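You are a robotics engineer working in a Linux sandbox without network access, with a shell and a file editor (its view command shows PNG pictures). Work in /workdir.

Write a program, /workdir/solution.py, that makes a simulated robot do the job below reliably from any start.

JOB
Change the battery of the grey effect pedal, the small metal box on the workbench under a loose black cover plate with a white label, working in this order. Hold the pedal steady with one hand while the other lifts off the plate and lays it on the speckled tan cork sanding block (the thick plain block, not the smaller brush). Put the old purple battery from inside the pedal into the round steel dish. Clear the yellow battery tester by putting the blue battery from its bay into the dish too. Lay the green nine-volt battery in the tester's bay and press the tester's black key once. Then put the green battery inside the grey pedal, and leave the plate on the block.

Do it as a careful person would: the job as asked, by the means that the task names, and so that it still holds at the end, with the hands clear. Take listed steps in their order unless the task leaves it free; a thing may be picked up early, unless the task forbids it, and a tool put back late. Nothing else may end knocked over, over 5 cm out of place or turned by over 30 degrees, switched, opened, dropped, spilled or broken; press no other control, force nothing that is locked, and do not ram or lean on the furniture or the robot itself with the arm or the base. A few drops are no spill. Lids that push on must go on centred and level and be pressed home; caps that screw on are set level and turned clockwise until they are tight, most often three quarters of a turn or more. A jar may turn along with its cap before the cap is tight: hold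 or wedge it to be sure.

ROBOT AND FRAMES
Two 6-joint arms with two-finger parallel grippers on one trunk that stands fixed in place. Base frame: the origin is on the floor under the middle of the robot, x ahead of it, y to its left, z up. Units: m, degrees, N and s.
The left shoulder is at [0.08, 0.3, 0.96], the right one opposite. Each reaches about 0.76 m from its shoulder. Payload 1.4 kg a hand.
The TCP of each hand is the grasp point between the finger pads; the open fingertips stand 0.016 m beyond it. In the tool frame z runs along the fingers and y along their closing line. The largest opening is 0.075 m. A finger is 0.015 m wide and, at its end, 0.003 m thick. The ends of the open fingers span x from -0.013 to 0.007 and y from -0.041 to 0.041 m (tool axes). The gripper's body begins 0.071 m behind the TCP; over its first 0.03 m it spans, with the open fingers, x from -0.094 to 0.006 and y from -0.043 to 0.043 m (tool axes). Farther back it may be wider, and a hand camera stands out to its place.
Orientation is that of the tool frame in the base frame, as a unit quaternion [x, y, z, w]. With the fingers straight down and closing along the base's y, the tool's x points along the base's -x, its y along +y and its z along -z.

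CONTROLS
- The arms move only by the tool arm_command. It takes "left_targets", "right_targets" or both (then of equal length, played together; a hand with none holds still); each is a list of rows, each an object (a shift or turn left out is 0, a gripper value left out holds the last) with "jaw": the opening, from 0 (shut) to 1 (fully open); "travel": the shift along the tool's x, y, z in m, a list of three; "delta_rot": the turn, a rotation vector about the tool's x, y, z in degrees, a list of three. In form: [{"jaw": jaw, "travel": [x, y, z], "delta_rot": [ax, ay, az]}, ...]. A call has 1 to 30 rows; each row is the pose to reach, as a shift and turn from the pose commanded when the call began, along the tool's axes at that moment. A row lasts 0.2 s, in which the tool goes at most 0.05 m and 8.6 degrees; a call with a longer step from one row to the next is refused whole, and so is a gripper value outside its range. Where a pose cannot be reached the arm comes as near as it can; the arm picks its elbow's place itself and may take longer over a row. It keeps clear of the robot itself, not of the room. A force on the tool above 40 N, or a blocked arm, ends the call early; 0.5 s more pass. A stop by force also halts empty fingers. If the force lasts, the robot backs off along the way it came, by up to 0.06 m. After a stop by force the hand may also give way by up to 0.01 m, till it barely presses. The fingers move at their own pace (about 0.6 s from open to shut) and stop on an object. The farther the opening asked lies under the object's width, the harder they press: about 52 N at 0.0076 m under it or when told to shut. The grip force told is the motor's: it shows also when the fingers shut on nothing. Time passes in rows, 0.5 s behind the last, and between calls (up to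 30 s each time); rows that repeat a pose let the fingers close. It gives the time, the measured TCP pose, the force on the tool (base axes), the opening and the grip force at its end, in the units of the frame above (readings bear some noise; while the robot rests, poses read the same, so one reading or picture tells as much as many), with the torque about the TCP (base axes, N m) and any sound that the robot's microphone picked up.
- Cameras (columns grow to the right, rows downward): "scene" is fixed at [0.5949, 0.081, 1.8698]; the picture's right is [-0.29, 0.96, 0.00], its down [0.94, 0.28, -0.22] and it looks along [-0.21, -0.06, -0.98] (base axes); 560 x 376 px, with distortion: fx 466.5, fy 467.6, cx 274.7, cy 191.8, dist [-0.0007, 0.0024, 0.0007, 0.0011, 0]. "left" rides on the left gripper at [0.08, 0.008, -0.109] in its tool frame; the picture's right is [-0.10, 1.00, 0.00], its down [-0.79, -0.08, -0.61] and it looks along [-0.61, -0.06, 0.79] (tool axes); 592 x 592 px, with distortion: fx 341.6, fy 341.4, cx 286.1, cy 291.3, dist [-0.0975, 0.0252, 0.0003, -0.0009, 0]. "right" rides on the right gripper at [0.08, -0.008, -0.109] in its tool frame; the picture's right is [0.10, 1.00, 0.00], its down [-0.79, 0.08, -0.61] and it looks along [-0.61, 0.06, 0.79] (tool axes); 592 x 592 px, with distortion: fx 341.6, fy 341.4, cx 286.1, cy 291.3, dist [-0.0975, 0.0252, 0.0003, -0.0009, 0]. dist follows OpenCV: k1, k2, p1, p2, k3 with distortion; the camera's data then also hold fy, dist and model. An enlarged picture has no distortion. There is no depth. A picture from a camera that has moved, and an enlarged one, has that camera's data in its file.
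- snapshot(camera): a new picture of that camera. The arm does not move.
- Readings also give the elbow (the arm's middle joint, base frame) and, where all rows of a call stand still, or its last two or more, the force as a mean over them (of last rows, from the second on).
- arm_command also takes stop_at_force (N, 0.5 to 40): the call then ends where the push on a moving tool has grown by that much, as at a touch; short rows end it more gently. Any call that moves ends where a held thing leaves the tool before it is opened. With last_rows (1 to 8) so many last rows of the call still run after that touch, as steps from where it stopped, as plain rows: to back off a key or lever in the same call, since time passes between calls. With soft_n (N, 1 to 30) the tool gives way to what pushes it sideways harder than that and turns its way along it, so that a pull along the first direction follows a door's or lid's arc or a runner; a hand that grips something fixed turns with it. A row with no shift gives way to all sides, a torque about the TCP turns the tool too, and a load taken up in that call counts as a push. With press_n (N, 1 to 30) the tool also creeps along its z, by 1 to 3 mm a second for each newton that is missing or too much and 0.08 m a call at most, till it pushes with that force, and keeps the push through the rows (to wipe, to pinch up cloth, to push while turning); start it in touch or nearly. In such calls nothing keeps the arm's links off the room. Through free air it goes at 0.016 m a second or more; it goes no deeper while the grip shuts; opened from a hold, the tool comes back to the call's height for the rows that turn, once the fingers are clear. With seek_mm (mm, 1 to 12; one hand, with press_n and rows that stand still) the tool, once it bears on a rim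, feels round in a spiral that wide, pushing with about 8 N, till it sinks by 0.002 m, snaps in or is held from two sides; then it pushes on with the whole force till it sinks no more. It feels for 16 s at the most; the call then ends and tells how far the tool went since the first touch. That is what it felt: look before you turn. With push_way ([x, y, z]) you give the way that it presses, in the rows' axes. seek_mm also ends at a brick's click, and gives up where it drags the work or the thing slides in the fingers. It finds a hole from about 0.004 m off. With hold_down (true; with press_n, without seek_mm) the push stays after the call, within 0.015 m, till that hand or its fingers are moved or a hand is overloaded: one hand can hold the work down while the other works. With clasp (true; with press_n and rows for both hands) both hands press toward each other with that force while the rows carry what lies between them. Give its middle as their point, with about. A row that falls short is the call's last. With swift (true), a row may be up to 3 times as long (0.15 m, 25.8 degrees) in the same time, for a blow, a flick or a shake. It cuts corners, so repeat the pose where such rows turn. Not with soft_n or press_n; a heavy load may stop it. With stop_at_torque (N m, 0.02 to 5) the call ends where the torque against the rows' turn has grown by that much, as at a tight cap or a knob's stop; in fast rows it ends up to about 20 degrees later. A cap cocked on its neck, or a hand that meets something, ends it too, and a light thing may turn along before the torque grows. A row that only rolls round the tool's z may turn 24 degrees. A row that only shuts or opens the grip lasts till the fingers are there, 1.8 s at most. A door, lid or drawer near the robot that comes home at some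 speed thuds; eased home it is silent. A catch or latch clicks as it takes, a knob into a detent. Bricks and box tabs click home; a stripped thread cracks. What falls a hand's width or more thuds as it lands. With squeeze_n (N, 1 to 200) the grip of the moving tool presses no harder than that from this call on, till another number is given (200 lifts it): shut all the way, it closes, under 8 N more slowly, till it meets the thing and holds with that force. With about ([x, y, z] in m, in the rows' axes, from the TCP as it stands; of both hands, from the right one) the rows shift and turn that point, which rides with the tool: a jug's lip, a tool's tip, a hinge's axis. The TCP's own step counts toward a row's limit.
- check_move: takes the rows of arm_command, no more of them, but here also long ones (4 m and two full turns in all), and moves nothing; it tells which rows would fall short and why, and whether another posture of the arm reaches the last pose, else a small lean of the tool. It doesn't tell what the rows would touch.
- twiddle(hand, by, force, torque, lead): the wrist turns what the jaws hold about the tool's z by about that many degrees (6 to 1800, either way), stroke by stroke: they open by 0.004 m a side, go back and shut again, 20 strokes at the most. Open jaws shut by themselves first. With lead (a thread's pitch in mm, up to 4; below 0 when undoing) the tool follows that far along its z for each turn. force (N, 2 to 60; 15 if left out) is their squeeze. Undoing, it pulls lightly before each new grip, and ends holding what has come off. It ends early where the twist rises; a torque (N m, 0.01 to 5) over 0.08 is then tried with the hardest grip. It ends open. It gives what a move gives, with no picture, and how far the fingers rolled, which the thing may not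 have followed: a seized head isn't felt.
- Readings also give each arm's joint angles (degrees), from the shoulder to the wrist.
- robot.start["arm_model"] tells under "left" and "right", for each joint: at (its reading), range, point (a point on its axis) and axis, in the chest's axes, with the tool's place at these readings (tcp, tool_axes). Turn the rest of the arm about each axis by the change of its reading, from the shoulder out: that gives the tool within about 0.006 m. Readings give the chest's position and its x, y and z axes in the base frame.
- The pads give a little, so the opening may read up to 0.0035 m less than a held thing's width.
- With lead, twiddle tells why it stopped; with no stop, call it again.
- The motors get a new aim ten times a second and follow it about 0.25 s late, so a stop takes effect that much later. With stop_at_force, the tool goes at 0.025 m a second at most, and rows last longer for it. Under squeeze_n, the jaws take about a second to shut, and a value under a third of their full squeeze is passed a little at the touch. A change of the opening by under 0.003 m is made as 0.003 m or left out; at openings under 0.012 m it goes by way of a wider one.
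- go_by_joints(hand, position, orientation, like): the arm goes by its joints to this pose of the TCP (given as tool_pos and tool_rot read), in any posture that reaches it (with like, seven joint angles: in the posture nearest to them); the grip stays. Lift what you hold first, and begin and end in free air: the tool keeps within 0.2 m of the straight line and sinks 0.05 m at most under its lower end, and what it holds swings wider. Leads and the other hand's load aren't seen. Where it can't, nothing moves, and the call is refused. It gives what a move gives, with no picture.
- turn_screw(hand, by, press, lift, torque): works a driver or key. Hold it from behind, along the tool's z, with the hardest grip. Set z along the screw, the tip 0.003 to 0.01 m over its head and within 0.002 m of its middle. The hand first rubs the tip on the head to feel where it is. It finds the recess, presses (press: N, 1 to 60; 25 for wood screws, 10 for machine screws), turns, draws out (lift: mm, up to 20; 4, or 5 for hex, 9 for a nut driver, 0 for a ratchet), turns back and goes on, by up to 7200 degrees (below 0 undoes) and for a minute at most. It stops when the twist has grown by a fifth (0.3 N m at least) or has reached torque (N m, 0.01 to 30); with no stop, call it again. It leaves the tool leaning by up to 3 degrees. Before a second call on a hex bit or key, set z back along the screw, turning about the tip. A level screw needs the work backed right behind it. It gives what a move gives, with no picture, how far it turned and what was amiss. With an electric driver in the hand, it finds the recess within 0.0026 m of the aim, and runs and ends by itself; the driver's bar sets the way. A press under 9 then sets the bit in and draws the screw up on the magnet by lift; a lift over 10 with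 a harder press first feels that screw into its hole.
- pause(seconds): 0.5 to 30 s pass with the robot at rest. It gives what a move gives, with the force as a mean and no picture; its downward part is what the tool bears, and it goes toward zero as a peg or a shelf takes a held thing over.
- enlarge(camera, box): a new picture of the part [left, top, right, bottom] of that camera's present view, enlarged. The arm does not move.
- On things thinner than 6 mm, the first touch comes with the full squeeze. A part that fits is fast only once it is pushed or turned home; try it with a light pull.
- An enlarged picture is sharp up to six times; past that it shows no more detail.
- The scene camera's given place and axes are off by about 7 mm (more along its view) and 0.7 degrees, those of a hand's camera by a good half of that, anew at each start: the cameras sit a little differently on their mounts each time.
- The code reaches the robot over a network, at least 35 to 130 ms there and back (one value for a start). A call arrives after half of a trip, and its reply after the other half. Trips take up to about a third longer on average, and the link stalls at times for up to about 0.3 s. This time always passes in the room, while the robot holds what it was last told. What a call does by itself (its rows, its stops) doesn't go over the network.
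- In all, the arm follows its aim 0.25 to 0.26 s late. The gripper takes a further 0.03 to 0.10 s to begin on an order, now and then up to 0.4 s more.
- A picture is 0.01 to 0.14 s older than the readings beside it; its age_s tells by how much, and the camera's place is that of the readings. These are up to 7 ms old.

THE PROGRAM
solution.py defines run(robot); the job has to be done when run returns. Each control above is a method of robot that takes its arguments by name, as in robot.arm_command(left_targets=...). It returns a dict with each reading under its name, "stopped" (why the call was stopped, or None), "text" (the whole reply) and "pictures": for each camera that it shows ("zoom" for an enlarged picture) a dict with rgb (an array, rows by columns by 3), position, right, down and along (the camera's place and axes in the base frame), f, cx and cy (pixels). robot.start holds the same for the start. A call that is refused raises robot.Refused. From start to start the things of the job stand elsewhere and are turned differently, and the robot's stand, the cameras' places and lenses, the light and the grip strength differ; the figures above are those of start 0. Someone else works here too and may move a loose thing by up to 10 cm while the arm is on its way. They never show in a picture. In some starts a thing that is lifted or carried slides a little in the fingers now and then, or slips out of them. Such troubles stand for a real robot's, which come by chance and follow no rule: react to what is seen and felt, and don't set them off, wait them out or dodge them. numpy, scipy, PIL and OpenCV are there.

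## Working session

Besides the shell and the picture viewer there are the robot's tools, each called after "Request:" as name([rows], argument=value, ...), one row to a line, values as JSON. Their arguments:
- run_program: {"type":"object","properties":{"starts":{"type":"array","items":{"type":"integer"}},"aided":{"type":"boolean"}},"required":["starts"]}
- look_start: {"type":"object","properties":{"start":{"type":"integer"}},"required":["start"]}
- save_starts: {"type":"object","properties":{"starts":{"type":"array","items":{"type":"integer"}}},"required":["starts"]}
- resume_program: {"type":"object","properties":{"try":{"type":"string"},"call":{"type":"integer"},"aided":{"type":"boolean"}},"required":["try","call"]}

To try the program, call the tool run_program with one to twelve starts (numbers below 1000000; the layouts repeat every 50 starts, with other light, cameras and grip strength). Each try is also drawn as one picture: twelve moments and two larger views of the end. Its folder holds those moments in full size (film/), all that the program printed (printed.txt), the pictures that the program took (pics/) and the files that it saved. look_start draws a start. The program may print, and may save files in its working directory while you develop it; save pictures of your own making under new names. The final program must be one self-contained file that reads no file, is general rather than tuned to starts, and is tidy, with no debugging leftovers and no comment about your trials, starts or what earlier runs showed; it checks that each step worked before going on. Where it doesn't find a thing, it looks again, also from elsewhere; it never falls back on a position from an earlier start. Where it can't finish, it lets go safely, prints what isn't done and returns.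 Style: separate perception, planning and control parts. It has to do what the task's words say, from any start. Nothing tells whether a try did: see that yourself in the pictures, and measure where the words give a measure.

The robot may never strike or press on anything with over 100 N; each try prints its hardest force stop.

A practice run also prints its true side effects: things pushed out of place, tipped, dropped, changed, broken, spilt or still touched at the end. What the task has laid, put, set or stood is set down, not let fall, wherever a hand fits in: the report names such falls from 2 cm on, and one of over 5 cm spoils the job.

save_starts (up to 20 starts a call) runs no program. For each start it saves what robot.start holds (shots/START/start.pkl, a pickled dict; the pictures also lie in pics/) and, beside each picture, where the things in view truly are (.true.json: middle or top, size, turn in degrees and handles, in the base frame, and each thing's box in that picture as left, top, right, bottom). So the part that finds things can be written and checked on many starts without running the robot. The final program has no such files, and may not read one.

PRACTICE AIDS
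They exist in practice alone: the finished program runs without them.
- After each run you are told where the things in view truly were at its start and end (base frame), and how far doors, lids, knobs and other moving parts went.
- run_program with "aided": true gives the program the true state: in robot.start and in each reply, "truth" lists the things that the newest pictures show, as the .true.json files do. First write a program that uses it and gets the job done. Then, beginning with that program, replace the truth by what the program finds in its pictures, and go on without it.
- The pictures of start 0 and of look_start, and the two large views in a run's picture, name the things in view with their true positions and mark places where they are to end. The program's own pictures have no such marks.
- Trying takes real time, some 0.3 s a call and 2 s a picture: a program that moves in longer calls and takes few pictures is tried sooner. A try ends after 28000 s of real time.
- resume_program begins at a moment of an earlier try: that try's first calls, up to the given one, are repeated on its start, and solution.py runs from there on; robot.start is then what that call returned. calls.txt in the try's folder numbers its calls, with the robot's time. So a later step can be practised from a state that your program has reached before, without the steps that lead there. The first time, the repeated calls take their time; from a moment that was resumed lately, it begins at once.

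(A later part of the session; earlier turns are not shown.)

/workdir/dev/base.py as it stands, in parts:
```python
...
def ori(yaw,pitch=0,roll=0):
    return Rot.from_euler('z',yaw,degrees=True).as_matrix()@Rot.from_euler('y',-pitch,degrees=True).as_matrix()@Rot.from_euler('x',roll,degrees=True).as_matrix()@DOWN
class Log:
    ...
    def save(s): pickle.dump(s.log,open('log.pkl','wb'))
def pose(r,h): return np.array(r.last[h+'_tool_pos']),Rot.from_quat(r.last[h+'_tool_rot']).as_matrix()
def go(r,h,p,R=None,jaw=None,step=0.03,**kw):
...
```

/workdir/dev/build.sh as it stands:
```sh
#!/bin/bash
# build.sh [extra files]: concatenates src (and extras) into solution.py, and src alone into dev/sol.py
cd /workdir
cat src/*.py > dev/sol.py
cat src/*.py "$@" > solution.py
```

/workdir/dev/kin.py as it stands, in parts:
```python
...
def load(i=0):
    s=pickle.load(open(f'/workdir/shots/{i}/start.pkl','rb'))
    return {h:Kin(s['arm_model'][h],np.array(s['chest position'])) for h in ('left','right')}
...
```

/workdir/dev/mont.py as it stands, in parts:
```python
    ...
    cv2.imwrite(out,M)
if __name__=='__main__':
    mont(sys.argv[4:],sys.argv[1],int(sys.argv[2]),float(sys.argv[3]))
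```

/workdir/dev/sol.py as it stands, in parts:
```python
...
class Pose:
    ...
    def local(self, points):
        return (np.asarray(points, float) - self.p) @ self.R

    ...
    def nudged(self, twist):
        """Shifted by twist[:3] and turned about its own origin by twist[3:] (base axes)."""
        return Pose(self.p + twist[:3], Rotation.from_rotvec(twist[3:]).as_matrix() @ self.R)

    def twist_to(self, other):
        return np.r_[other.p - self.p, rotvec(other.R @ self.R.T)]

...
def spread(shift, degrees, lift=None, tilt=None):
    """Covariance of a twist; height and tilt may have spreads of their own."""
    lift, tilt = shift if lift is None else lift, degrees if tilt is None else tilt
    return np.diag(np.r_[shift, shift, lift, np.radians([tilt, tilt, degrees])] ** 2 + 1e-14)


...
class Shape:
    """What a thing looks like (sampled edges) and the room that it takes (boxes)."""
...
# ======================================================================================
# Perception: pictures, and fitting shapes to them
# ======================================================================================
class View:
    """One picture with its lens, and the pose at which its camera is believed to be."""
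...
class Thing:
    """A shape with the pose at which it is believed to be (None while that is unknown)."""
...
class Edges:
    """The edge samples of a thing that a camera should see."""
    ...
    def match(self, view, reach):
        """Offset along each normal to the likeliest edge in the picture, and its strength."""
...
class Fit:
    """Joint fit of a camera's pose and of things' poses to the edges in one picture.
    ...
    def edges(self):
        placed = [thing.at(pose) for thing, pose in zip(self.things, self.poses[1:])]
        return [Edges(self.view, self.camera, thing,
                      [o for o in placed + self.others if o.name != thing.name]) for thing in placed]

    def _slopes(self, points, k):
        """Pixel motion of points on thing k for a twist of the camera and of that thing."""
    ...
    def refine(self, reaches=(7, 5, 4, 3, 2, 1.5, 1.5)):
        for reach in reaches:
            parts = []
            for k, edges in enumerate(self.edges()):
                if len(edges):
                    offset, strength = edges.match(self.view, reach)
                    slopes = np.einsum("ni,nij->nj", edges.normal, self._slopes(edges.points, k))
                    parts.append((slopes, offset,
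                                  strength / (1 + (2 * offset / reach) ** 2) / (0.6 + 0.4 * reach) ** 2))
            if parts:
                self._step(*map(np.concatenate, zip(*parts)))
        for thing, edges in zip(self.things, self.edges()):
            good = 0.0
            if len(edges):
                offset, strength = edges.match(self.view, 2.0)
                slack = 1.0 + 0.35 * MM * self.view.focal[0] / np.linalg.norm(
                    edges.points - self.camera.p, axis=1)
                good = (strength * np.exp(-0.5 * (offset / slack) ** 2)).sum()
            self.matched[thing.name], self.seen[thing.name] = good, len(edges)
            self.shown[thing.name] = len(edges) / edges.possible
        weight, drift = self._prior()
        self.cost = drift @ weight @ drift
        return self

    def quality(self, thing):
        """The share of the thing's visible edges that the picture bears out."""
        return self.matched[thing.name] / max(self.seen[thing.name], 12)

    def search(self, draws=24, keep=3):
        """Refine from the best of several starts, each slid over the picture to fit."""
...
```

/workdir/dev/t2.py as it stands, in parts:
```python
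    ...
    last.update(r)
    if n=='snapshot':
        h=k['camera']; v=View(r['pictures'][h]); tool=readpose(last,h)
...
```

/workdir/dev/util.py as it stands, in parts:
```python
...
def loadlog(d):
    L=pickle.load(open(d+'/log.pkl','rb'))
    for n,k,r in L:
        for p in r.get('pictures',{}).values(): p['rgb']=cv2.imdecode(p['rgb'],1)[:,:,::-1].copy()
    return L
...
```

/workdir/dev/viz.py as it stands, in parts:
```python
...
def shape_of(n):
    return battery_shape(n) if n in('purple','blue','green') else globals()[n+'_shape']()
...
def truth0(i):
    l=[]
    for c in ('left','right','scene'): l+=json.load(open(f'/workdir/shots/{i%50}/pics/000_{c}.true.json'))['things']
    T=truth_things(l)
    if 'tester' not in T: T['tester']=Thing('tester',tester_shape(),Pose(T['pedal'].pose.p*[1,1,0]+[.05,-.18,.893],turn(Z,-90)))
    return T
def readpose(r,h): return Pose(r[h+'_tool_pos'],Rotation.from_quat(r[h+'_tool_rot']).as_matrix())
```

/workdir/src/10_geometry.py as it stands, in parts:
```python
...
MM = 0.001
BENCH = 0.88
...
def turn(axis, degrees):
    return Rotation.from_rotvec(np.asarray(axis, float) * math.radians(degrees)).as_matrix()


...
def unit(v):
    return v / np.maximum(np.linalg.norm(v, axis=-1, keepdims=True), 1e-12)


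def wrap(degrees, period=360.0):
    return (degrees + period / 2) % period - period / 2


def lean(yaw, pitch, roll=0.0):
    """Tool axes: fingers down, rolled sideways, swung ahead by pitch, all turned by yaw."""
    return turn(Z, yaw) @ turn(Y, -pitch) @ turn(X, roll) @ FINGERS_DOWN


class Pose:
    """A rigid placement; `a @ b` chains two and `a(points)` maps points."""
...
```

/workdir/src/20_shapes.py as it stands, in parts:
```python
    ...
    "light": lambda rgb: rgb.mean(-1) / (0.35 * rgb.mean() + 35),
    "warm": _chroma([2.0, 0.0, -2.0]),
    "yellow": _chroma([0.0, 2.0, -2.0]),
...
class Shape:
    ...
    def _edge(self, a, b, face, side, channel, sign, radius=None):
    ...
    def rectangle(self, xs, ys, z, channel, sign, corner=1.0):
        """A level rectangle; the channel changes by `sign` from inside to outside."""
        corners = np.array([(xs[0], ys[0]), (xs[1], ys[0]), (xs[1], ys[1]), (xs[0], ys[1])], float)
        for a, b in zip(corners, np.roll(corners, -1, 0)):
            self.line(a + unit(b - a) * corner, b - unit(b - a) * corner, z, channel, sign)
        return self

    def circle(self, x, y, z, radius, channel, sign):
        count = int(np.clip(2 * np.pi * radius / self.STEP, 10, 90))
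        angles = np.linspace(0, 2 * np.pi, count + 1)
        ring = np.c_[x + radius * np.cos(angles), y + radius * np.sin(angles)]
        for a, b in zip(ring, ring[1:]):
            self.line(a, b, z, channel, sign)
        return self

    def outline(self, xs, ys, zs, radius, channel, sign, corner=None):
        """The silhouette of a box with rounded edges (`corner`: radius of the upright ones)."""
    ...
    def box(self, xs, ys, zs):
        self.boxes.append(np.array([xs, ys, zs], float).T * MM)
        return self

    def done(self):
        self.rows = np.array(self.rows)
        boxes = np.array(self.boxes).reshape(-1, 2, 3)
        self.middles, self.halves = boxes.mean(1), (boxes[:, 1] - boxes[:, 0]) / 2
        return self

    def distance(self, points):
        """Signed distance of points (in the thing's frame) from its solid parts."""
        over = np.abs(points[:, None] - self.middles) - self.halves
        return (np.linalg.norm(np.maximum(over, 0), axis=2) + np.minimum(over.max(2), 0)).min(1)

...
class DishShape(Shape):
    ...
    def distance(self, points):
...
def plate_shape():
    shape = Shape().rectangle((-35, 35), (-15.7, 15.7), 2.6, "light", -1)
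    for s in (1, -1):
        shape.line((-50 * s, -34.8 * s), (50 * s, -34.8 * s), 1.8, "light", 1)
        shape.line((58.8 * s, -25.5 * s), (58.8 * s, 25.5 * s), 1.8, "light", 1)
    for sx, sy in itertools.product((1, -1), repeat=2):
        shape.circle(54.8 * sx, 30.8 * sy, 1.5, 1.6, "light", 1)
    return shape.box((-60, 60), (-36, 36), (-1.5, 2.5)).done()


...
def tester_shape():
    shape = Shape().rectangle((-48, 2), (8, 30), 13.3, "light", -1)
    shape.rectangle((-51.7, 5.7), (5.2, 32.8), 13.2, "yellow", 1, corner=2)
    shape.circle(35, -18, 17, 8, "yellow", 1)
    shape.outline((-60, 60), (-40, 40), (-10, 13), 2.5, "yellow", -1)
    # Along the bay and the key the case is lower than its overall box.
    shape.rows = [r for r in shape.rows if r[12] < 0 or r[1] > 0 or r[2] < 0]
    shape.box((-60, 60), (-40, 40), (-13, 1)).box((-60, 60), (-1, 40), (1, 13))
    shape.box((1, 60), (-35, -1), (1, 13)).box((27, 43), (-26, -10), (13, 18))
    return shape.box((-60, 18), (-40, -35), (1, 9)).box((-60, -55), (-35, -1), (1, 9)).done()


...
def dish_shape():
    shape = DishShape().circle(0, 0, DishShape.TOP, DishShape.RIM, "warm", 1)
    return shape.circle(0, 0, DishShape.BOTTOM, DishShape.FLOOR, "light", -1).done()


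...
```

View /workdir/view/a.png

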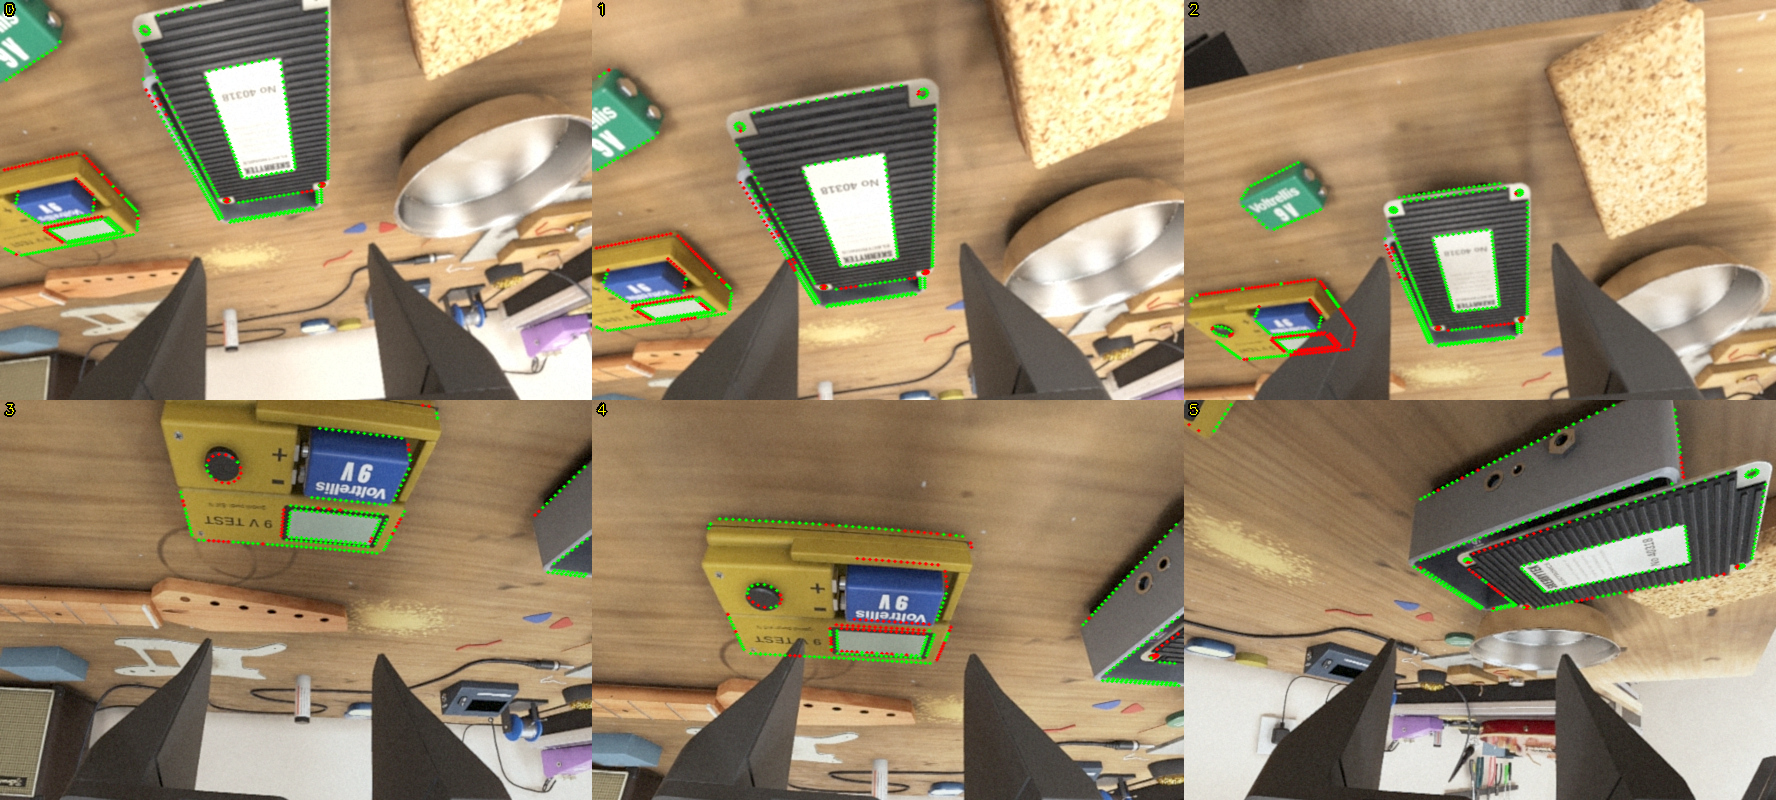

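```bash
cd /workdir; cat > dev/dims.py <<'E'
"""per-segment 3D corrections of a shape from many views"""
from viz import *
import sol
def views_of(runs):
    out=[]
    for d in runs:
        T=truth0(int(d.split('start')[-1])); L=loadlog(d); last={}
        for n,k,r in L:
            last.update(r)
            if n in('snapshot','enlarge'):
                v=View(list(r['pictures'].values())[0]); v.hand=k['camera']!='scene'
                if v.hand:
                    if n=='snapshot':
                        cv2.fillPoly(m:=np.zeros((592,592),np.uint8),[np.array([[40,592],[40,390],[195,230],[225,230],[225,380],[355,380],[355,230],[390,230],[550,390],[550,592]])],1); v.covered=m>0
                    if readpose(last,k['camera']).p[0]<.41: continue
                out.append((v,T))
    return out
def refine(name,make,V,minq=.45,minf=1.2):
    segs=[]
    orig=Shape._edge
    def rec(self,a,b,face,side,ch,sign,radius=None):
        n0=len(self.rows); orig(self,a,b,face,side,ch,sign,radius)
        tag=getattr(self,'tag',None)
        if tag is None or not segs or segs[-1][0]!=tag: segs.append((tag,np.round(a,1),np.round(b,1),ch))
        for i in range(n0,len(self.rows)): self.rows[i]=np.r_[self.rows[i],len(segs)-1]
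        return self
    oc=Shape.circle
    def circ(self,*a):
        self.tag=a[:4]; oc(self,*a); self.tag=None; return self
    Shape._edge=rec; Shape.circle=circ; sh=make(); Shape._edge=orig; Shape.circle=oc
    base=sh.rows.copy(); D=np.zeros((len(segs),4)); fits=[]
    for v,T in V:
        th=Thing(name,sh,T[name].pose)
        e=Edges(v,v.pose,th,[o for o in T.values() if o.name!=name])
        if len(e)<.4*e.possible or v.focal[0]/np.linalg.norm(v.pose.p-th.pose.p)<minf*1000: continue
        f=Fit(v,spread(.01,3) if v.hand else spread(.01,.7),[(th,spread(1e-5,1e-3))],T.values()).search(12)
        if f.quality(th)>minq: fits.append((f,th))
    print(len(fits),'views', np.round([f.quality(t) for f,t in fits],2))
    ids=base[:,15].astype(int); S=len(segs)
    for it in range(8):
        n=4*S+6*len(fits); H=np.zeros((n,n)); g=np.zeros(n)
        for j,(f,th) in enumerate(fits):
            v=f.view; e=f.edges()[0]; reach=[5,4,3,3,2,2,2,2][it]; o,s=e.match(v,reach)
            loc=th.pose.local(e.points); idx=np.argmin(np.linalg.norm(loc[:,None]-sh.rows[:,:3],axis=2)+10*(e.channels[:,None]!=sh.rows[:,13]),1)
            sl=np.einsum('ni,nij->nj',e.normal,f._slopes(e.points,0)); J=np.zeros((len(e),n)); J[:,4*S+6*j:4*S+6*j+6]=sl[:,:6]
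            for i,k in enumerate(idx):
                d=sl[i,6:9]@th.pose.R; q=ids[k]; J[i,4*q:4*q+3]=d
                if segs[q][0] is not None: J[i,4*q+3]=d@sh.rows[k,9:12]
            w=s/(1+(2*o/reach)**2); H+=J.T@(J*w[:,None]); g+=J.T@(o*w)
            H[4*S+6*j:4*S+6*j+6,4*S+6*j:4*S+6*j+6]+=np.linalg.inv(f.spreads[0])*10; g[4*S+6*j:4*S+6*j+6]-=10*np.linalg.inv(f.spreads[0])@f.priors[0].twist_to(f.camera)
        H[:4*S,:4*S]+=np.eye(4*S)/.0005**2; g[:4*S]-=D.ravel()/.0005**2
        x=np.linalg.solve(H,g); D+=x[:4*S].reshape(S,4)
        for j,(f,th) in enumerate(fits): f.poses[0]=f.poses[0].nudged(x[4*S+6*j:4*S+6*j+6])
        sh.rows[:,:3]=base[:,:3]+D[ids,:3]+D[ids,3:]*base[:,9:12]
    for q,s in enumerate(segs):
        if (ids==q).any(): print(s[0] or (s[1],s[2]),s[3],(D[q]*1e3).round(1))
    for f,t in fits: f.refine((2,))
    print(np.round([f.quality(t) for f,t in fits],2))
    return fits
if __name__=='__main__':
    V=views_of(sys.argv[2].split(','))
    for name in sys.argv[1].split(','):
        fits=refine(name,lambda:shape_of(name),V)
E
python3 dev/dims.py tester,plate,pedal runs/004_start0,runs/005_start4,runs/005_start37,runs/005_start27 | sed 's/array//g; s/  */ /g'
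```

```text
8 views [0.8 0.83 0.74 0.82 0.76 0.9 0.91 0.78]
(([-47. , 8. , 13.3]), ([ 1. , 8. , 13.3])) light [-0. 0.6 0.3 0. ]
(([ 2. , 9. , 13.3]), ([ 2. , 29. , 13.3])) light [-0.6 -0. 0.5 0. ]
(([ 1. , 30. , 13.3]), ([-47. , 30. , 13.3])) light [-0. 0.6 0.2 0. ]
(([-48. , 29. , 13.3]), ([-48. , 9. , 13.3])) light [-0.5 -0. 0.6 0. ]
(([-49.7, 5.2, 13.2]), ([ 3.7, 5.2, 13.2])) yellow [-0. 0.9 0.6 0. ]
(([ 5.7, 7.2, 13.2]), ([ 5.7, 30.8, 13.2])) yellow [-0.9 -0. -0. 0. ]
(([ 3.7, 32.8, 13.2]), ([-49.7, 32.8, 13.2])) yellow [-0. 0.1 -0.4 0. ]
(([-51.7, 30.8, 13.2]), ([-51.7, 7.2, 13.2])) yellow [-0.1 -0. 0.6 0. ]
(35, -18, 17, 8) yellow [ 0.1 -0.3 0.1 -0.2]
(([-57.5, -37.5, -7.5]), ([ 57.5, -37.5, -7.5])) yellow [ 0. -0.6 -1.5 0. ]
(([-57.5, 37.5, -7.5]), ([57.5, 37.5, -7.5])) yellow [-0. 0.5 -0.4 0. ]
(([-57.5, 37.5, 10.5]), ([57.5, 37.5, 10.5])) yellow [-0. -0.5 -0. 0. ]
(([-57.5, -37.5, -7.5]), ([-57.5, 37.5, -7.5])) yellow [ 0. -0. -0.4 0. ]
(([ 57.5, -37.5, -7.5]), ([57.5, 37.5, -7.5])) yellow [ 0.4 0. -0.7 0. ]
(([-57.5, -37.5, 10.5]), ([-57.5, 37.5, 10.5])) yellow [ 0.8 -0. 0.2 0. ]
(([ 57.5, -37.5, 10.5]), ([57.5, 37.5, 10.5])) yellow [-0. 0. -0.1 0. ]
(([-57.5, -37.5, -7.5]), ([-57.5, -37.5, 10.5])) yellow [0.3 0. 0. 0. ]
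(([-57.5, 37.5, -7.5]), ([-57.5, 37.5, 10.5])) yellow [ 0.1 -0.1 0. 0. ]
(([ 57.5, -37.5, -7.5]), ([ 57.5, -37.5, 10.5])) yellow [-0.1 -0.1 -0. 0. ]
(([57.5, 37.5, -7.5]), ([57.5, 37.5, 10.5])) yellow [ 0.2 -0.5 0. 0. ]
[0.9 0.95 0.96 0.9 0.91 0.96 0.99 0.96]
12 views [0.9 0.94 0.87 0.87 0.81 0.9 0.92 0.88 0.87 0.99 0.96 0.97]
(([-34. , -15.7, 2.6]), ([ 34. , -15.7, 2.6])) light [0. 0. 0. 0.]
(([ 35. , -14.7, 2.6]), ([35. , 14.7, 2.6])) light [0.2 0. 0.5 0. ]
(([34. , 15.7, 2.6]), ([-34. , 15.7, 2.6])) light [-0. -0.1 -0.1 0. ]
(([-35. , 14.7, 2.6]), ([-35. , -14.7, 2.6])) light [0.2 0. 0.1 0. ]
(([-50. , -34.8, 1.8]), ([ 50. , -34.8, 1.8])) light [-0. -0.2 -0.5 0. ]
(([ 58.8, -25.5, 1.8]), ([58.8, 25.5, 1.8])) light [ 0.2 -0. -0. 0. ]
(([50. , 34.8, 1.8]), ([-50. , 34.8, 1.8])) light [ 0. -0.1 0.3 0. ]
(([-58.8, 25.5, 1.8]), ([-58.8, -25.5, 1.8])) light [ 0.1 0. -0.2 0. ]
(54.8, 30.8, 1.5, 1.6) light [ 0.1 -0. -0.3 -0.2]
(54.8, -30.8, 1.5, 1.6) light [0. 0. 0. 0.]
(-54.8, 30.8, 1.5, 1.6) light [ 0.1 -0.1 -0.1 -0.2]
(-54.8, -30.8, 1.5, 1.6) light [ 0.2 -0.2 -0.2 -0.1]
[0.93 0.97 0.89 0.9 0.78 0.94 0.91 0.94 0.91 0.99 0.99 0.99]
11 views [0.96 0.93 0.96 0.99 0.89 0.93 0.9 0.89 0.94 0.92 0.96]
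(([-56. , -36.2, -10.2]), ([ 56. , -36.2, -10.2])) warm [-0. 0. 0.4 0. ]
(([-56. , -36.2, 23.2]), ([ 56. , -36.2, 23.2])) warm [ 0.3 -0.3 -0. 0. ]
(([-56. , 36.2, -10.2]), ([ 56. , 36.2, -10.2])) warm [-0.1 -0.3 -0. 0. ]
(([-56. , 36.2, 23.2]), ([56. , 36.2, 23.2])) warm [-0. -0.1 0.4 0. ]
(([-60.2, -32. , -10.2]), ([-60.2, 32. , -10.2])) warm [0.6 0. 0.2 0. ]
(([ 60.2, -32. , -10.2]), ([ 60.2, 32. , -10.2])) warm [-0.1 -0. 0.3 0. ]
(([-60.2, -32. , 23.2]), ([-60.2, 32. , 23.2])) warm [0. 0. 0.3 0. ]
(([ 60.2, -32. , 23.2]), ([60.2, 32. , 23.2])) warm [ 0.4 -0. -0. 0. ]
(([-56. , -32. , -10.2]), ([-56. , -32. , 23.2])) warm [-0.1 -0.2 -0. 0. ]
(([-56. , 32. , -10.2]), ([-56. , 32. , 23.2])) warm [0. 0. 0. 0.]
(([ 56. , -32. , -10.2]), ([ 56. , -32. , 23.2])) warm [ 0.3 0.6 -0. 0. ]
(([ 56. , 32. , -10.2]), ([56. , 32. , 23.2])) warm [-0.2 -0.1 0. 0. ]
(([-54., -34., 24.]), ([ 54., -34., 24.])) light [-0. -0.1 -0.4 0. ]
(([ 58., -30., 24.]), ([58., 30., 24.])) light [-0. -0. -0.5 0. ]
(([54., 34., 24.]), ([-54., 34., 24.])) light [-0. -0.1 -0.3 0. ]
(([-58., 30., 24.]), ([-58., -30., 24.])) light [-0.1 0. -0.1 0. ]
[0.98 0.97 0.98 0.98 0.9 0.97 0.91 0.86 0.98 0.95 0.99]
```

```bash
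cd /workdir; python3 - <<'E'
s=open('src/20_shapes.py').read()
s=s.replace('''rectangle((-48, 2), (8, 30), 13.3, "light", -1)''','''rectangle((-48.5, 1.5), (8.6, 30.6), 13.6, "light", -1)''')
s=s.replace('''rectangle((-51.7, 5.7), (5.2, 32.8), 13.2, "yellow", 1, corner=2)''','''rectangle((-51.8, 4.8), (6.1, 33), 13.4, "yellow", 1, corner=2)''')
s=s.replace('''shape.outline((-60, 60), (-40, 40), (-10, 13), 2.5''','''shape.outline((-59.6, 60.1), (-40.3, 39.7), (-11, 13), 2.5''')
s=s.replace('''circle(35, -18, 17, 8,''','''circle(35, -18.2, 17, 7.8,''')
s=s.replace('''(-15.7, 15.7), 2.6,''','''(-15.7, 15.7), 2.8,''')
s=s.replace('''    "warm": _chroma''','''    "tan": lambda rgb: (rgb[..., 0] - rgb[..., 2]) / (0.25 * rgb.mean() + 25),
    "warm": _chroma''')
s+='''def fingers_shape(opening):
    """The outlines of both fingertips as the hand's camera sees them, in the tool frame."""
    shape = Shape()
    shape.STEP = 1.2
    for s in (1, -1):
        def at(x, y, z):
            return x, s * (opening / MM / 2 + y), z
        for a, b, side in ((at(6.5, 3.2, 13), at(6.5, 6.8, -12), s * Y),
                           (at(6.0, 0.3, 15.8), at(6.0, 2.5, 15.8), Z),
                           (at(5.0, 0, 16), at(-4, 0, 16), -s * Y),
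                           (at(-6, 0, 15), at(-28, 0.5, -9), -s * Y)):
            shape.edge(a, b, X, side, "tan", 1)
    return shape.done()


'''
s=s.replace('_edge(','edge(')
open('src/20_shapes.py','w').write(s)
s=open('dev/dims.py').read().replace('Shape._edge','Shape.edge')
open('dev/dims.py','w').write(s)
E
cat > src/40_arm_model.py <<'E'
# ======================================================================================
# Planning: the arm's geometry
# ======================================================================================

class Kinematics:
    """A turret, three pitch joints in one plane, a wrist that swings out of it, and a roll."""

    def __init__(self, model, chest):
        self.joints = [k for k, axis in enumerate(model["axis"]) if np.linalg.norm(axis) > 0.5]
        self.at = np.array(model["at"])[self.joints]
        self.limits = np.array(model["range"])[self.joints]
        self.points = chest(np.array(model["point"])[self.joints])
        self.axes = unit(np.array(model["axis"])[self.joints] @ chest.R.T)
        self.tool = chest @ Pose(model["tcp"],
                                 Rotation.from_matrix(np.array(model["tool_axes"]).T).as_matrix())
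        wrist = self.points[5] + self.axes[5] * (self.axes[5] @ (self.points[4] - self.points[5]))
        self.wrist_in_tool = self.tool.local(wrist)
        outward = np.cross(self.axes[1], Z)
        shoulder, elbow, knuckle, centre = (
            complex((p - self.points[0]) @ outward, p[2]) for p in (*self.points[1:4], wrist))
        self.shoulder, self.links = shoulder, np.array([elbow - shoulder, knuckle - elbow])
        self.last_link = centre - knuckle
        self.signs = np.array([np.sign(self.axes[0, 2]), 1, 1, 1,
                               np.sign(np.cross(self.axes[4], self.tool.R[:, 2]) @ self.axes[1]),
                               np.sign(self.axes[5] @ self.tool.R[:, 2])])
        self.pitch_at = np.angle(complex(self.tool.R[:, 2] @ outward, self.tool.R[2, 2]))
        self.zero = self._angles(self.tool.p[None], self.tool.R[None])[0][0]

    def forward(self, q):
        """The tool's pose, and a point on each joint's axis with that axis."""
        moved, points, axes = Pose(), [], []
        for point, axis, angle in zip(self.points, self.axes, q - self.at):
            points.append(moved(point))
            axes.append(moved.R @ axis)
            R = turn(axis, angle)
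            moved = moved @ Pose(point - R @ point, R)
        return moved @ self.tool, np.array(points), np.array(axes)

    def _angles(self, p, R):
        wrist = p + R @ self.wrist_in_tool
        flat = (wrist - self.points[0]) * [1, 1, 0]
        outward = unit(flat)
        normal, along = np.cross(Z, outward), R[:, :, 2]
        pitch = np.arctan2(along[:, 2], (along * outward).sum(1))
        span = (np.linalg.norm(flat, axis=1) + 1j * wrist[:, 2] - self.shoulder
                - self.last_link * np.exp(1j * (pitch - self.pitch_at)))
        a, b = np.abs(self.links)
        cosine = (np.abs(span) ** 2 + a * a - b * b) / (2 * a * np.abs(span))
        upper = a * np.exp(1j * (np.angle(span) + np.arccos(np.clip(cosine, -1, 1))))
        first, second = -np.angle(upper), -np.angle(span - upper)
        hinge = np.cross(along, normal)
        angles = np.stack([np.arctan2(outward[:, 1], outward[:, 0]), first, second - first,
                           -pitch - second, np.arcsin((along * normal).sum(1)),
                           -np.arctan2((hinge * R[:, :, 1]).sum(1), -(hinge * R[:, :, 0]).sum(1))], 1)
        return np.degrees(angles), np.abs(cosine) - 1

    def inverse(self, p, R):
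        """Joint angles for arrays of poses, and how many degrees each keeps from its limits."""
        angles, excess = self._angles(p, R)
        middle = self.limits.mean(1)
        q = middle + wrap(self.at + self.signs * (angles - self.zero) - middle)
        margin = np.minimum(q - self.limits[:, 0], self.limits[:, 1] - q).min(1)
        return q, np.minimum(margin, -excess * 600)


E
dev/build.sh; cat > dev/t3.py <<'E'
from viz import *
s=pickle.load(open('shots/0/start.pkl','rb'))
chest=Pose(s['chest position'],np.array(s['chest axes']).T)
rng=np.random.default_rng(0)
for h in('left','right'):
    K=Kinematics(s['arm_model'][h],chest)
    for i in range(4):
        q=K.at+rng.normal(size=6)*20
        T=K.forward(q)[0]; q2,m=K.inverse(T.p[None],T.R[None]); print((q2-q).round(2),m.round(1))
E
python3 dev/t3.py
```

```text
[[ -0.     0.     0.     0.     0.   -14.46]] [32.4]
[[ 0.    0.   -0.    0.   -0.   -1.66]] [59.8]
[[ 0.    0.   -0.    0.   -0.   12.65]] [49.1]
[[  0.     0.     0.     0.     0.   -14.06]] [7.2]
[[ 0.    0.   -0.    0.   -0.   -8.81]] [52.8]
[[ -0.    -0.    -0.    -0.     0.   -14.21]] [23.5]
[[-0.000e+00  0.000e+00  0.000e+00  0.000e+00  1.000e-02 -6.055e+01]] [4.5]
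[[  0.    -0.    -0.    -0.     0.   -78.41]] [40.6]
```

```bash
cd /workdir; sed -i 's/-np.arctan2((hinge \* R\[:, :, 1\])/np.arctan2((hinge * R[:, :, 1])/' src/40_arm_model.py
cat >> src/40_arm_model.py <<'E'
def finger_section(z):
    """Back edge (x) and thickness of a finger at z along the tool, in mm."""
    return (np.interp(z, [-55, -48, -32, 16], [-94, -72, -49, -5]),
            np.interp(z, [-62, -14, 16], [23, 7, 3]))


def hand_balls(opening, side):
    """Balls (x, y, z, radius) that cover a hand, in its tool frame; the fingers are points."""
    half, balls = opening / MM / 2, []
    for z in (*np.arange(16, -21, -3), -26, -33, -40, -48, -55):
        back, thick = finger_section(z)
        for x, y, s in itertools.product(np.linspace(6.5, back, 3 if z > -10 else 5),
                                         (0, thick), (1, -1)):
            balls.append((x, s * (half + y), z, 0))
    wide = max(half + 17, 32)
    balls += [(x, y, -76, 18) for x in np.linspace(-80, -8, 4) for y in np.linspace(-wide, wide, 5)]
    balls += [(-44, 0, z, 36) for z in (-115, -145, -175, -205)]
    balls += [(x, 0, -124, 12) for x in (0, 20, 40, 60)] + [(88, 8 * side, -122, 22)]
    return np.array(balls) * MM


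def clearance(balls, pose, things, cap=0.03):
    """The least gap between balls carried at `pose` and the things or the bench."""
    points, radii = pose(balls[:, :3]), balls[:, 3]
    gap = min(cap, (points[:, 2] - radii).min() - BENCH)
    for thing in things:
        local = thing.pose.local(points)
        near = (np.abs(local) < thing.shape.extent + (radii + gap)[:, None]).all(1) if gap > 0 else []
        if np.any(near):
            gap = min(gap, (thing.shape.distance(local[near]) - radii[near]).min())
    return gap


E
python3 - <<'E'
s=open('src/20_shapes.py').read()
s=s.replace('''(boxes[:, 1] - boxes[:, 0]) / 2
''','''(boxes[:, 1] - boxes[:, 0]) / 2
        self.extent = np.abs(boxes).max((0, 1), initial=0)
''')
s=s.replace('''    return shape.circle(0, 0, DishShape.BOTTOM, DishShape.FLOOR, "light", -1).done()''','''    shape.circle(0, 0, DishShape.BOTTOM, DishShape.FLOOR, "light", -1)
    return shape.box((-75, 75), (-75, 75), (-21, 21)).done()''')
open('src/20_shapes.py','w').write(s)
E
dev/build.sh; python3 dev/t3.py | head -3
cat > dev/t4.py <<'E'
from viz import *
s=pickle.load(open('shots/0/start.pkl','rb'))
chest=Pose(s['chest position'],np.array(s['chest axes']).T)
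K={h:Kinematics(s['arm_model'][h],chest) for h in('left','right')}
def marg(h,p,R): return K[h].inverse(np.array(p)[None],R[None])[1][0]
def minpitch(h,p,yaw,roll=0,lo=-40,hi=75,m=3):
    ok=[t for t in range(lo,hi) if marg(h,p,lean(yaw,t,roll))>m]
    return f'{min(ok):3d}..{max(ok):3d}' if ok else '   --   '
for px,py in[(.52,.03),(.52,-.07),(.47,-.02),(.42,.03),(.42,-.07)]:
    print('pedal',px,py)
    print(' plate L',[minpitch('left',[px-.073,py+.006,z],0) for z in(.935,.97)])
    print(' hold R yaw90, roll 0,5,10',[minpitch('right',[px+.06,py,z],90,r) for z in(.935,.96) for r in(0,-5,-10)], 'yaw 80,70',[minpitch('right',[px+.06,py,.95],y) for y in(80,70)])
    print(' hold R yaw-90',[minpitch('right',[px+.06,py,z],-90,r,-60) for z in(.935,) for r in(0,10,20)])
    for h,sg in(('left',-1),('right',1)):
        print(' old',h,'long',[minpitch(h,[px+.028,py,z],0) for z in(.915,.96)],'short',[minpitch(h,[px+.028,py,z],90*sg,-sg*r) for z in(.915,.96) for r in(0,10,20)],'neg',[minpitch(h,[px+.028,py,z],-90*sg,sg*r) for z in(.915,) for r in(10,20)])
    p=lambda z:[px+.032,py-.155,z]
    print(' bay R long',[minpitch('right',p(z),0) for z in(.922,.95)],'short',[minpitch('right',p(z),90,-r) for z in(.922,.95) for r in(0,10,20)],'neg',[minpitch('right',p(z),-90,r) for z in(.922,.95) for r in(0,10)])
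E
python3 dev/t4.py | tr -d "'"
```

```text
[[-0.  0.  0.  0.  0. -0.]] [32.4]
[[ 0.  0. -0.  0. -0.  0.]] [59.8]
[[ 0.  0. -0.  0. -0.  0.]] [49.1]
pedal 0.52 0.03
 plate L [  8.. 74,  13.. 74]
 hold R yaw90, roll 0,5,10 [ 65.. 74,  56.. 74,  49.. 74,  68.. 74,  60.. 74,  52.. 74] yaw 80,70 [ 55.. 74,  49.. 74]
 hold R yaw-90 [   --   ,    --   ,    --   ]
 old left long [ 27.. 74,  32.. 74] short [ 42.. 74,  23.. 74,   6.. 74,  51.. 74,  32.. 74,  15.. 74] neg [-27.. -8,    --   ]
 old right long [ 37.. 74,  42.. 74] short [ 50.. 74,  34.. 74,  21.. 74,  56.. 74,  41.. 74,  28.. 74] neg [   --   ,    --   ]
 bay R long [ 19.. 74,  22.. 74] short [ 35.. 74,   5.. 74, -22.. 74,  45.. 74,  14.. 74, -14.. 74] neg [-40..-17, -40.. 12, -40..-27, -40..  4]
pedal 0.52 -0.07
 plate L [ 26.. 74,  31.. 74]
 hold R yaw90, roll 0,5,10 [ 61.. 74,  47.. 74,  35.. 74,  66.. 74,  52.. 74,  41.. 74] yaw 80,70 [ 48.. 74,  40.. 74]
 hold R yaw-90 [-60..-45, -52..-15, -30..  9]
 old left long [ 44.. 74,  49.. 74] short [ 55.. 74,  42.. 74,  30.. 74,  61.. 74,  48.. 74,  36.. 74] neg [   --   ,    --   ]
 old right long [ 22.. 74,  27.. 74] short [ 37.. 74,  15.. 74,  -5.. 74,  48.. 74,  25.. 74,   5.. 74] neg [-40..  6, -26.. 26]
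 bay R long [ 13.. 74,  16.. 74] short [   --   , -27.. 74, -40.. 74,    --   , -13.. 74, -40.. 74] neg [-40..-26, -40.. 36,    --   , -40.. 23]
pedal 0.47 -0.02
 plate L [  6.. 74,  13.. 74]
 hold R yaw90, roll 0,5,10 [ 39.. 74,  30.. 74,  22.. 74,  44.. 74,  35.. 74,  27.. 74] yaw 80,70 [ 35.. 74,  31.. 74]
 hold R yaw-90 [-58..-19,    --   ,    --   ]
 old left long [ 25.. 74,  30.. 74] short [ 30.. 74,  17.. 74,   4.. 74,  38.. 74,  24.. 74,  11.. 74] neg [   --   ,    --   ]
 old right long [ 18.. 74,  24.. 74] short [ 22.. 74,   7.. 74,  -8.. 74,  31.. 74,  16.. 74,   1.. 74] neg [   --   ,    --   ]
 bay R long [  5.. 74,   8.. 74] short [ -1.. 74, -31.. 74, -40.. 74,  12.. 74, -22.. 74, -40.. 74] neg [-40.. 12, -40.. 37, -40..  0, -40.. 29]
pedal 0.42 0.03
 plate L [ -7.. 74,   0.. 74]
 hold R yaw90, roll 0,5,10 [ 29.. 74,  23.. 74,  17.. 74,  34.. 74,  27.. 74,  21.. 74] yaw 80,70 [ 28.. 74,  26.. 74]
 hold R yaw-90 [   --   ,    --   ,    --   ]
 old left long [  6.. 74,  13.. 74] short [  5.. 74,  -8.. 74, -22.. 74,  15.. 74,   1.. 74, -14.. 74] neg [   --   ,    --   ]
 old right long [ 16.. 74,  22.. 74] short [ 17.. 74,   5.. 74,  -6.. 74,  24.. 74,  13.. 74,   1.. 74] neg [   --   ,    --   ]
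 bay R long [ -1.. 74,   3.. 74] short [ -9.. 74, -28.. 74, -40.. 74,   0.. 74, -21.. 74, -40.. 74] neg [-40.. 15, -40.. 17, -40..  9, -40.. 17]
pedal 0.42 -0.07
 plate L [  7.. 74,  14.. 74]
 hold R yaw90, roll 0,5,10 [ 12.. 74,   3.. 74,  -6.. 74,  19.. 74,   9.. 74,   0.. 74] yaw 80,70 [ 14.. 74,  13.. 74]
 hold R yaw-90 [-60..  1, -44.. -1,    --   ]
 old left long [ 24.. 74,  31.. 74] short [ 25.. 74,  15.. 74,   5.. 74,  32.. 74,  22.. 74,  12.. 74] neg [   --   ,    --   ]
 old right long [  2.. 74,   8.. 74] short [ -1.. 74, -17.. 74, -32.. 74,  10.. 74,  -7.. 74, -24.. 74] neg [-38..-12,    --   ]
 bay R long [ -5.. 74,  -1.. 74] short [-32.. 69, -40.. 74, -40.. 74, -20.. 67, -40.. 74, -40.. 74] neg [-40.. 34, -40.. 46, -40.. 23, -40.. 46]
```

```bash
cd /workdir; cat > dev/e4.py <<'E'
def run(robot):
    r=Log(robot)
    def rel(h,d,n=1,hold=0,**kw):
        p0,R0=pose(r,h)
        rows=[{'travel':list(R0.T@np.array(d)*1e-3*min(i,n)/n)} for i in range(1,n+1+hold)]
        x=r.arm_command(**{h+'_targets':rows},**kw); p1,R1=pose(r,h)
        print(' cmd',d,n,hold,'moved',np.round((p1-p0)*1e3,1),np.round(Rot.from_matrix(R1@R0.T).as_rotvec(degrees=True),1),'F',x[h+'_contact_force'],'t',x['clock'])
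    def wait(h,s):
        p0,R0=pose(r,h); x=r.pause(seconds=s); p1,R1=pose(r,h)
        print(' wait',s,'moved',np.round((p1-p0)*1e3,1),'F',x[h+'_contact_force'])
    try:
        h='right'
        go(r,h,[0.30,-0.3,1.01],ori(0,0))
        go(r,h,[0.42,-0.15,1.03],ori(20,25)); wait(h,.5); wait(h,1); wait(h,3)
        go(r,h,[0.55,-0.12,0.99],ori(0,35)); wait(h,.5); wait(h,1); rel(h,[0,0,0]); rel(h,[0,0,0])
        for d in [[0,0,-2]]*5+[[0,0,2]]*7+[[0,1,0]]*6+[[0,-1,0]]*7+[[2,0,0]]*4+[[-2,0,0]]*4: rel(h,d)
        wait(h,2)
        for d in [[0,0,-20],[0,0,20],[0,0,-20],[0,0,-20],[0,0,20],[0,0,20]]: rel(h,d,4); 
        for d in [[0,0,-20],[0,0,20]]: rel(h,d,4,8)
    finally: r.save()
E
cat dev/base.py dev/e4.py > solution.py
```

```text
(no output)
```

Request:
run_program(starts=[0], aided=true)

```text
start 0: the program ran to its end; ended at 57 s after 52 calls; force stops 0; side effects: none; picture: runs/007_start0/film.png
truly, at the start (base frame, m): grey effect pedal middle [0.52, 0.03, 0.904], turned 0.0 degrees; pedal base plate middle [0.495, 0.036, 0.929], turned 0.0 degrees; sanding block middle [0.441, 0.136, 0.895], turned -158.0 degrees; old nine-volt battery middle [0.548, 0.029, 0.904], turned -90.0 degrees; steel parts dish middle [0.6, 0.2, 0.901], turned -90.0 degrees; blue nine-volt battery middle [0.552, -0.125, 0.902], turned -90.0 degrees; green nine-volt battery middle [0.449, -0.07, 0.888], turned 104.0 degrees; tester bay top [0.552, -0.123, 0.894], turned -90.0 degrees; battery test key middle [0.552, -0.185, 0.909], slid to -0.0 (shut 0.0, open 0.002); battery tester middle [0.57, -0.15, 0.893], turned -90.0 degrees; grey pedal jack middle [0.496, -0.009, 0.902], turned to 0.0 degrees (shut 0.0, open 8.0); top bench drawer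 middle [0.585, -0.57, 0.76], slid to 0.0 (shut 0.0, open 0.36); pot holding block middle [0.725, 0.355, 0.895], turned -90.0 degrees; volume pot middle [0.725, 0.37, 0.903], turned -90.0 degrees; desoldering wick middle [0.741, 0.214, 0.884], turned -20.0 degrees; red plectrum middle [0.714, 0.145, 0.881], turned -60.0 degrees
truly, at the end (base frame, m): grey effect pedal middle [0.52, 0.03, 0.904], turned 0.0 degrees; pedal base plate middle [0.495, 0.036, 0.929], turned 0.0 degrees; sanding block middle [0.441, 0.136, 0.895], turned -158.0 degrees; old nine-volt battery middle [0.548, 0.029, 0.904], turned -90.0 degrees; steel parts dish middle [0.6, 0.2, 0.901], turned -90.0 degrees; blue nine-volt battery middle [0.552, -0.125, 0.902], turned -90.0 degrees; green nine-volt battery middle [0.449, -0.07, 0.888], turned 104.0 degrees; tester bay top [0.552, -0.123, 0.894], turned -90.0 degrees; battery test key middle [0.552, -0.185, 0.909], slid to -0.0 (shut 0.0, open 0.002); battery tester middle [0.57, -0.15, 0.893], turned -90.0 degrees; grey pedal jack middle [0.496, -0.009, 0.902], turned to 0.0 degrees (shut 0.0, open 8.0); blue plectrum middle [0.71, 0.109, 0.881], turned 10.0 degrees; wire offcut middle [0.782, 0.09, 0.882], turned -50.0 degrees; red plectrum middle [0.714, 0.145, 0.881], turned -60.0 degrees; spare guitar neck middle [0.728, -0.409, 0.89], turned -90.0 degrees; desoldering wick middle [0.741, 0.214, 0.884], turned -20.0 degrees
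truly, parts that move: battery test key slides from 0 (shut) to 2 (open) mm: -0 at the start, -0 to -0 on the way, -0 at the end; grey pedal jack turns from 0 (shut) to 8 (open) degrees: 0 at the start, 0 to 0 on the way, 0 at the end; top bench drawer slides from 0 (shut) to 360 (open) mm: 0 at the start, 0 to 0 on the way, 0 at the end
0, 1, 0] 1 0 moved [-0.2  0.7  0.1] [0. 0. 0.] F [-4.9, -3.3, -2.4] t 25.2
 cmd [0, 1, 0] 1 0 moved [0.8 0.4 0.3] [0. 0. 0.] F [-6.3, -4.0, -3.6] t 26.0
 cmd [0, 1, 0] 1 0 moved [-0.4  0.2  0. ] [0. 0. 0.] F [-6.4, -3.3, -3.5] t 26.8
 cmd [0, 1, 0] 1 0 moved [0.1 1.7 0.4] [0. 0. 0.] F [-6.3, -4.4, -2.0] t 27.5
 cmd [0, 1, 0] 1 0 moved [-0.3  0.3  0. ] [ 0.   0.1 -0.1] F [-6.7, -3.0, -2.3] t 28.3
 cmd [0, 1, 0] 1 0 moved [0.2 1.9 0. ] [-0.  -0.1  0.1] F [-5.8, -2.7, -2.2] t 29.0
 cmd [0, -1, 0] 1 0 moved [ 0.  -0.2  0.1] [0. 0. 0.] F [-3.2, -1.9, -1.1] t 30.0
 cmd [0, -1, 0] 1 0 moved [ 0.2 -0.7  0.3] [ 0.   0.  -0.1] F [-1.4, -1.3, -0.9] t 30.7
 cmd [0, -1, 0] 1 0 moved [ 0.1 -0.3 -0.1] [0. 0. 0.] F [-1.1, -1.1, 0.2] t 31.5
 cmd [0, -1, 0] 1 0 moved [-0.3 -0.8 -0.8] [-0.   0.1  0. ] F [1.9, 1.5, 2.1] t 32.2
 cmd [0, -1, 0] 1 0 moved [-0.4 -0.8 -1.7] [-0.2  0.3 -0.2] F [2.9, 1.5, 3.3] t 33.0
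 cmd [0, -1, 0] 1 0 moved [ 0.1 -0.3 -0.1] [0. 0. 0.] F [2.2, 0.9, 1.2] t 33.8
 cmd [0, -1, 0] 1 0 moved [ 0.2 -1.2  0.2] [0. 0. 0.] F [5.5, 3.4, 3.4] t 34.5
 cmd [2, 0, 0] 1 0 moved [ 0.2  0.  -0.3] [-0.1 -0.  -0. ] F [-7.8, -2.2, -3.6] t 35.3
 cmd [2, 0, 0] 1 0 moved [ 2.6 -0.4  1.3] [ 0.1 -0.3 -0.1] F [-10.6, -3.9, -4.3] t 36.0
 cmd [2, 0, 0] 1 0 moved [1.9 0.  0.4] [ 0.1 -0.1  0. ] F [-7.0, -1.9, -2.3] t 36.8
 cmd [2, 0, 0] 1 0 moved [1.8 0.1 0.7] [ 0.  -0.1 -0. ] F [-7.4, -2.4, -2.6] t 37.5
 cmd [-2, 0, 0] 1 0 moved [ 0.  -0.2  0.4] [ 0.  -0.1  0. ] F [6.9, 4.0, 4.3] t 38.3
 cmd [-2, 0, 0] 1 0 moved [-1.3 -0.2 -3.1] [-0.2  0.6 -0.1] F [3.6, 0.9, 1.6] t 39.0
 cmd [-2, 0, 0] 1 0 moved [-2.8 -0.7 -5.4] [-0.3  0.6  0.1] F [10.0, 5.5, 3.6] t 39.8
 cmd [-2, 0, 0] 1 0 moved [-1.8 -0.6 -2.4] [-0.1  0.3 -0. ] F [5.8, 3.3, 2.8] t 40.6
 wait 2 moved [-0.1  0.  -0.1] F [5.8, 2.4, 1.5]
 cmd [0, 0, -20] 4 0 moved [ -0.1   0.2 -18.4] [ 0.1 -0.1  0. ] F [4.8, 3.9, 1.9] t 44.5
 cmd [0, 0, 20] 4 0 moved [ 0.  -0.7 21.5] [ 0.3 -0.5 -0. ] F [3.5, 2.4, 0.9] t 46.0
 cmd [0, 0, -20] 4 0 moved [ -0.2   0.6 -21.8] [-0.3  0.5  0. ] F [8.2, 3.2, 1.8] t 47.4
 cmd [0, 0, -20] 4 0 moved [  0.    0.5 -18.2] [ 0.  -0.1  0. ] F [4.9, 3.0, 1.1] t 48.7
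 cmd [0, 0, 20] 4 0 moved [-0.2 -0.7 15.6] [-0.   0.1 -0. ] F [-2.0, -0.1, -3.4] t 50.1
 cmd [0, 0, 20] 4 0 moved [ 0.1  0.5 25.7] [ 0.3 -0.7 -0. ] F [-3.1, -1.1, -2.5] t 51.4
 cmd [0, 0, -20] 4 8 moved [ -0.2  -0.2 -20.4] [-0.1  0.5  0.1] F [4.9, 1.2, 1.9] t 54.4
 cmd [0, 0, 20] 4 8 moved [ 0.3 -0.1 20.2] [ 0.3 -0.5 -0. ] F [-3.2, -1.5, -2.1] t 57.4
```

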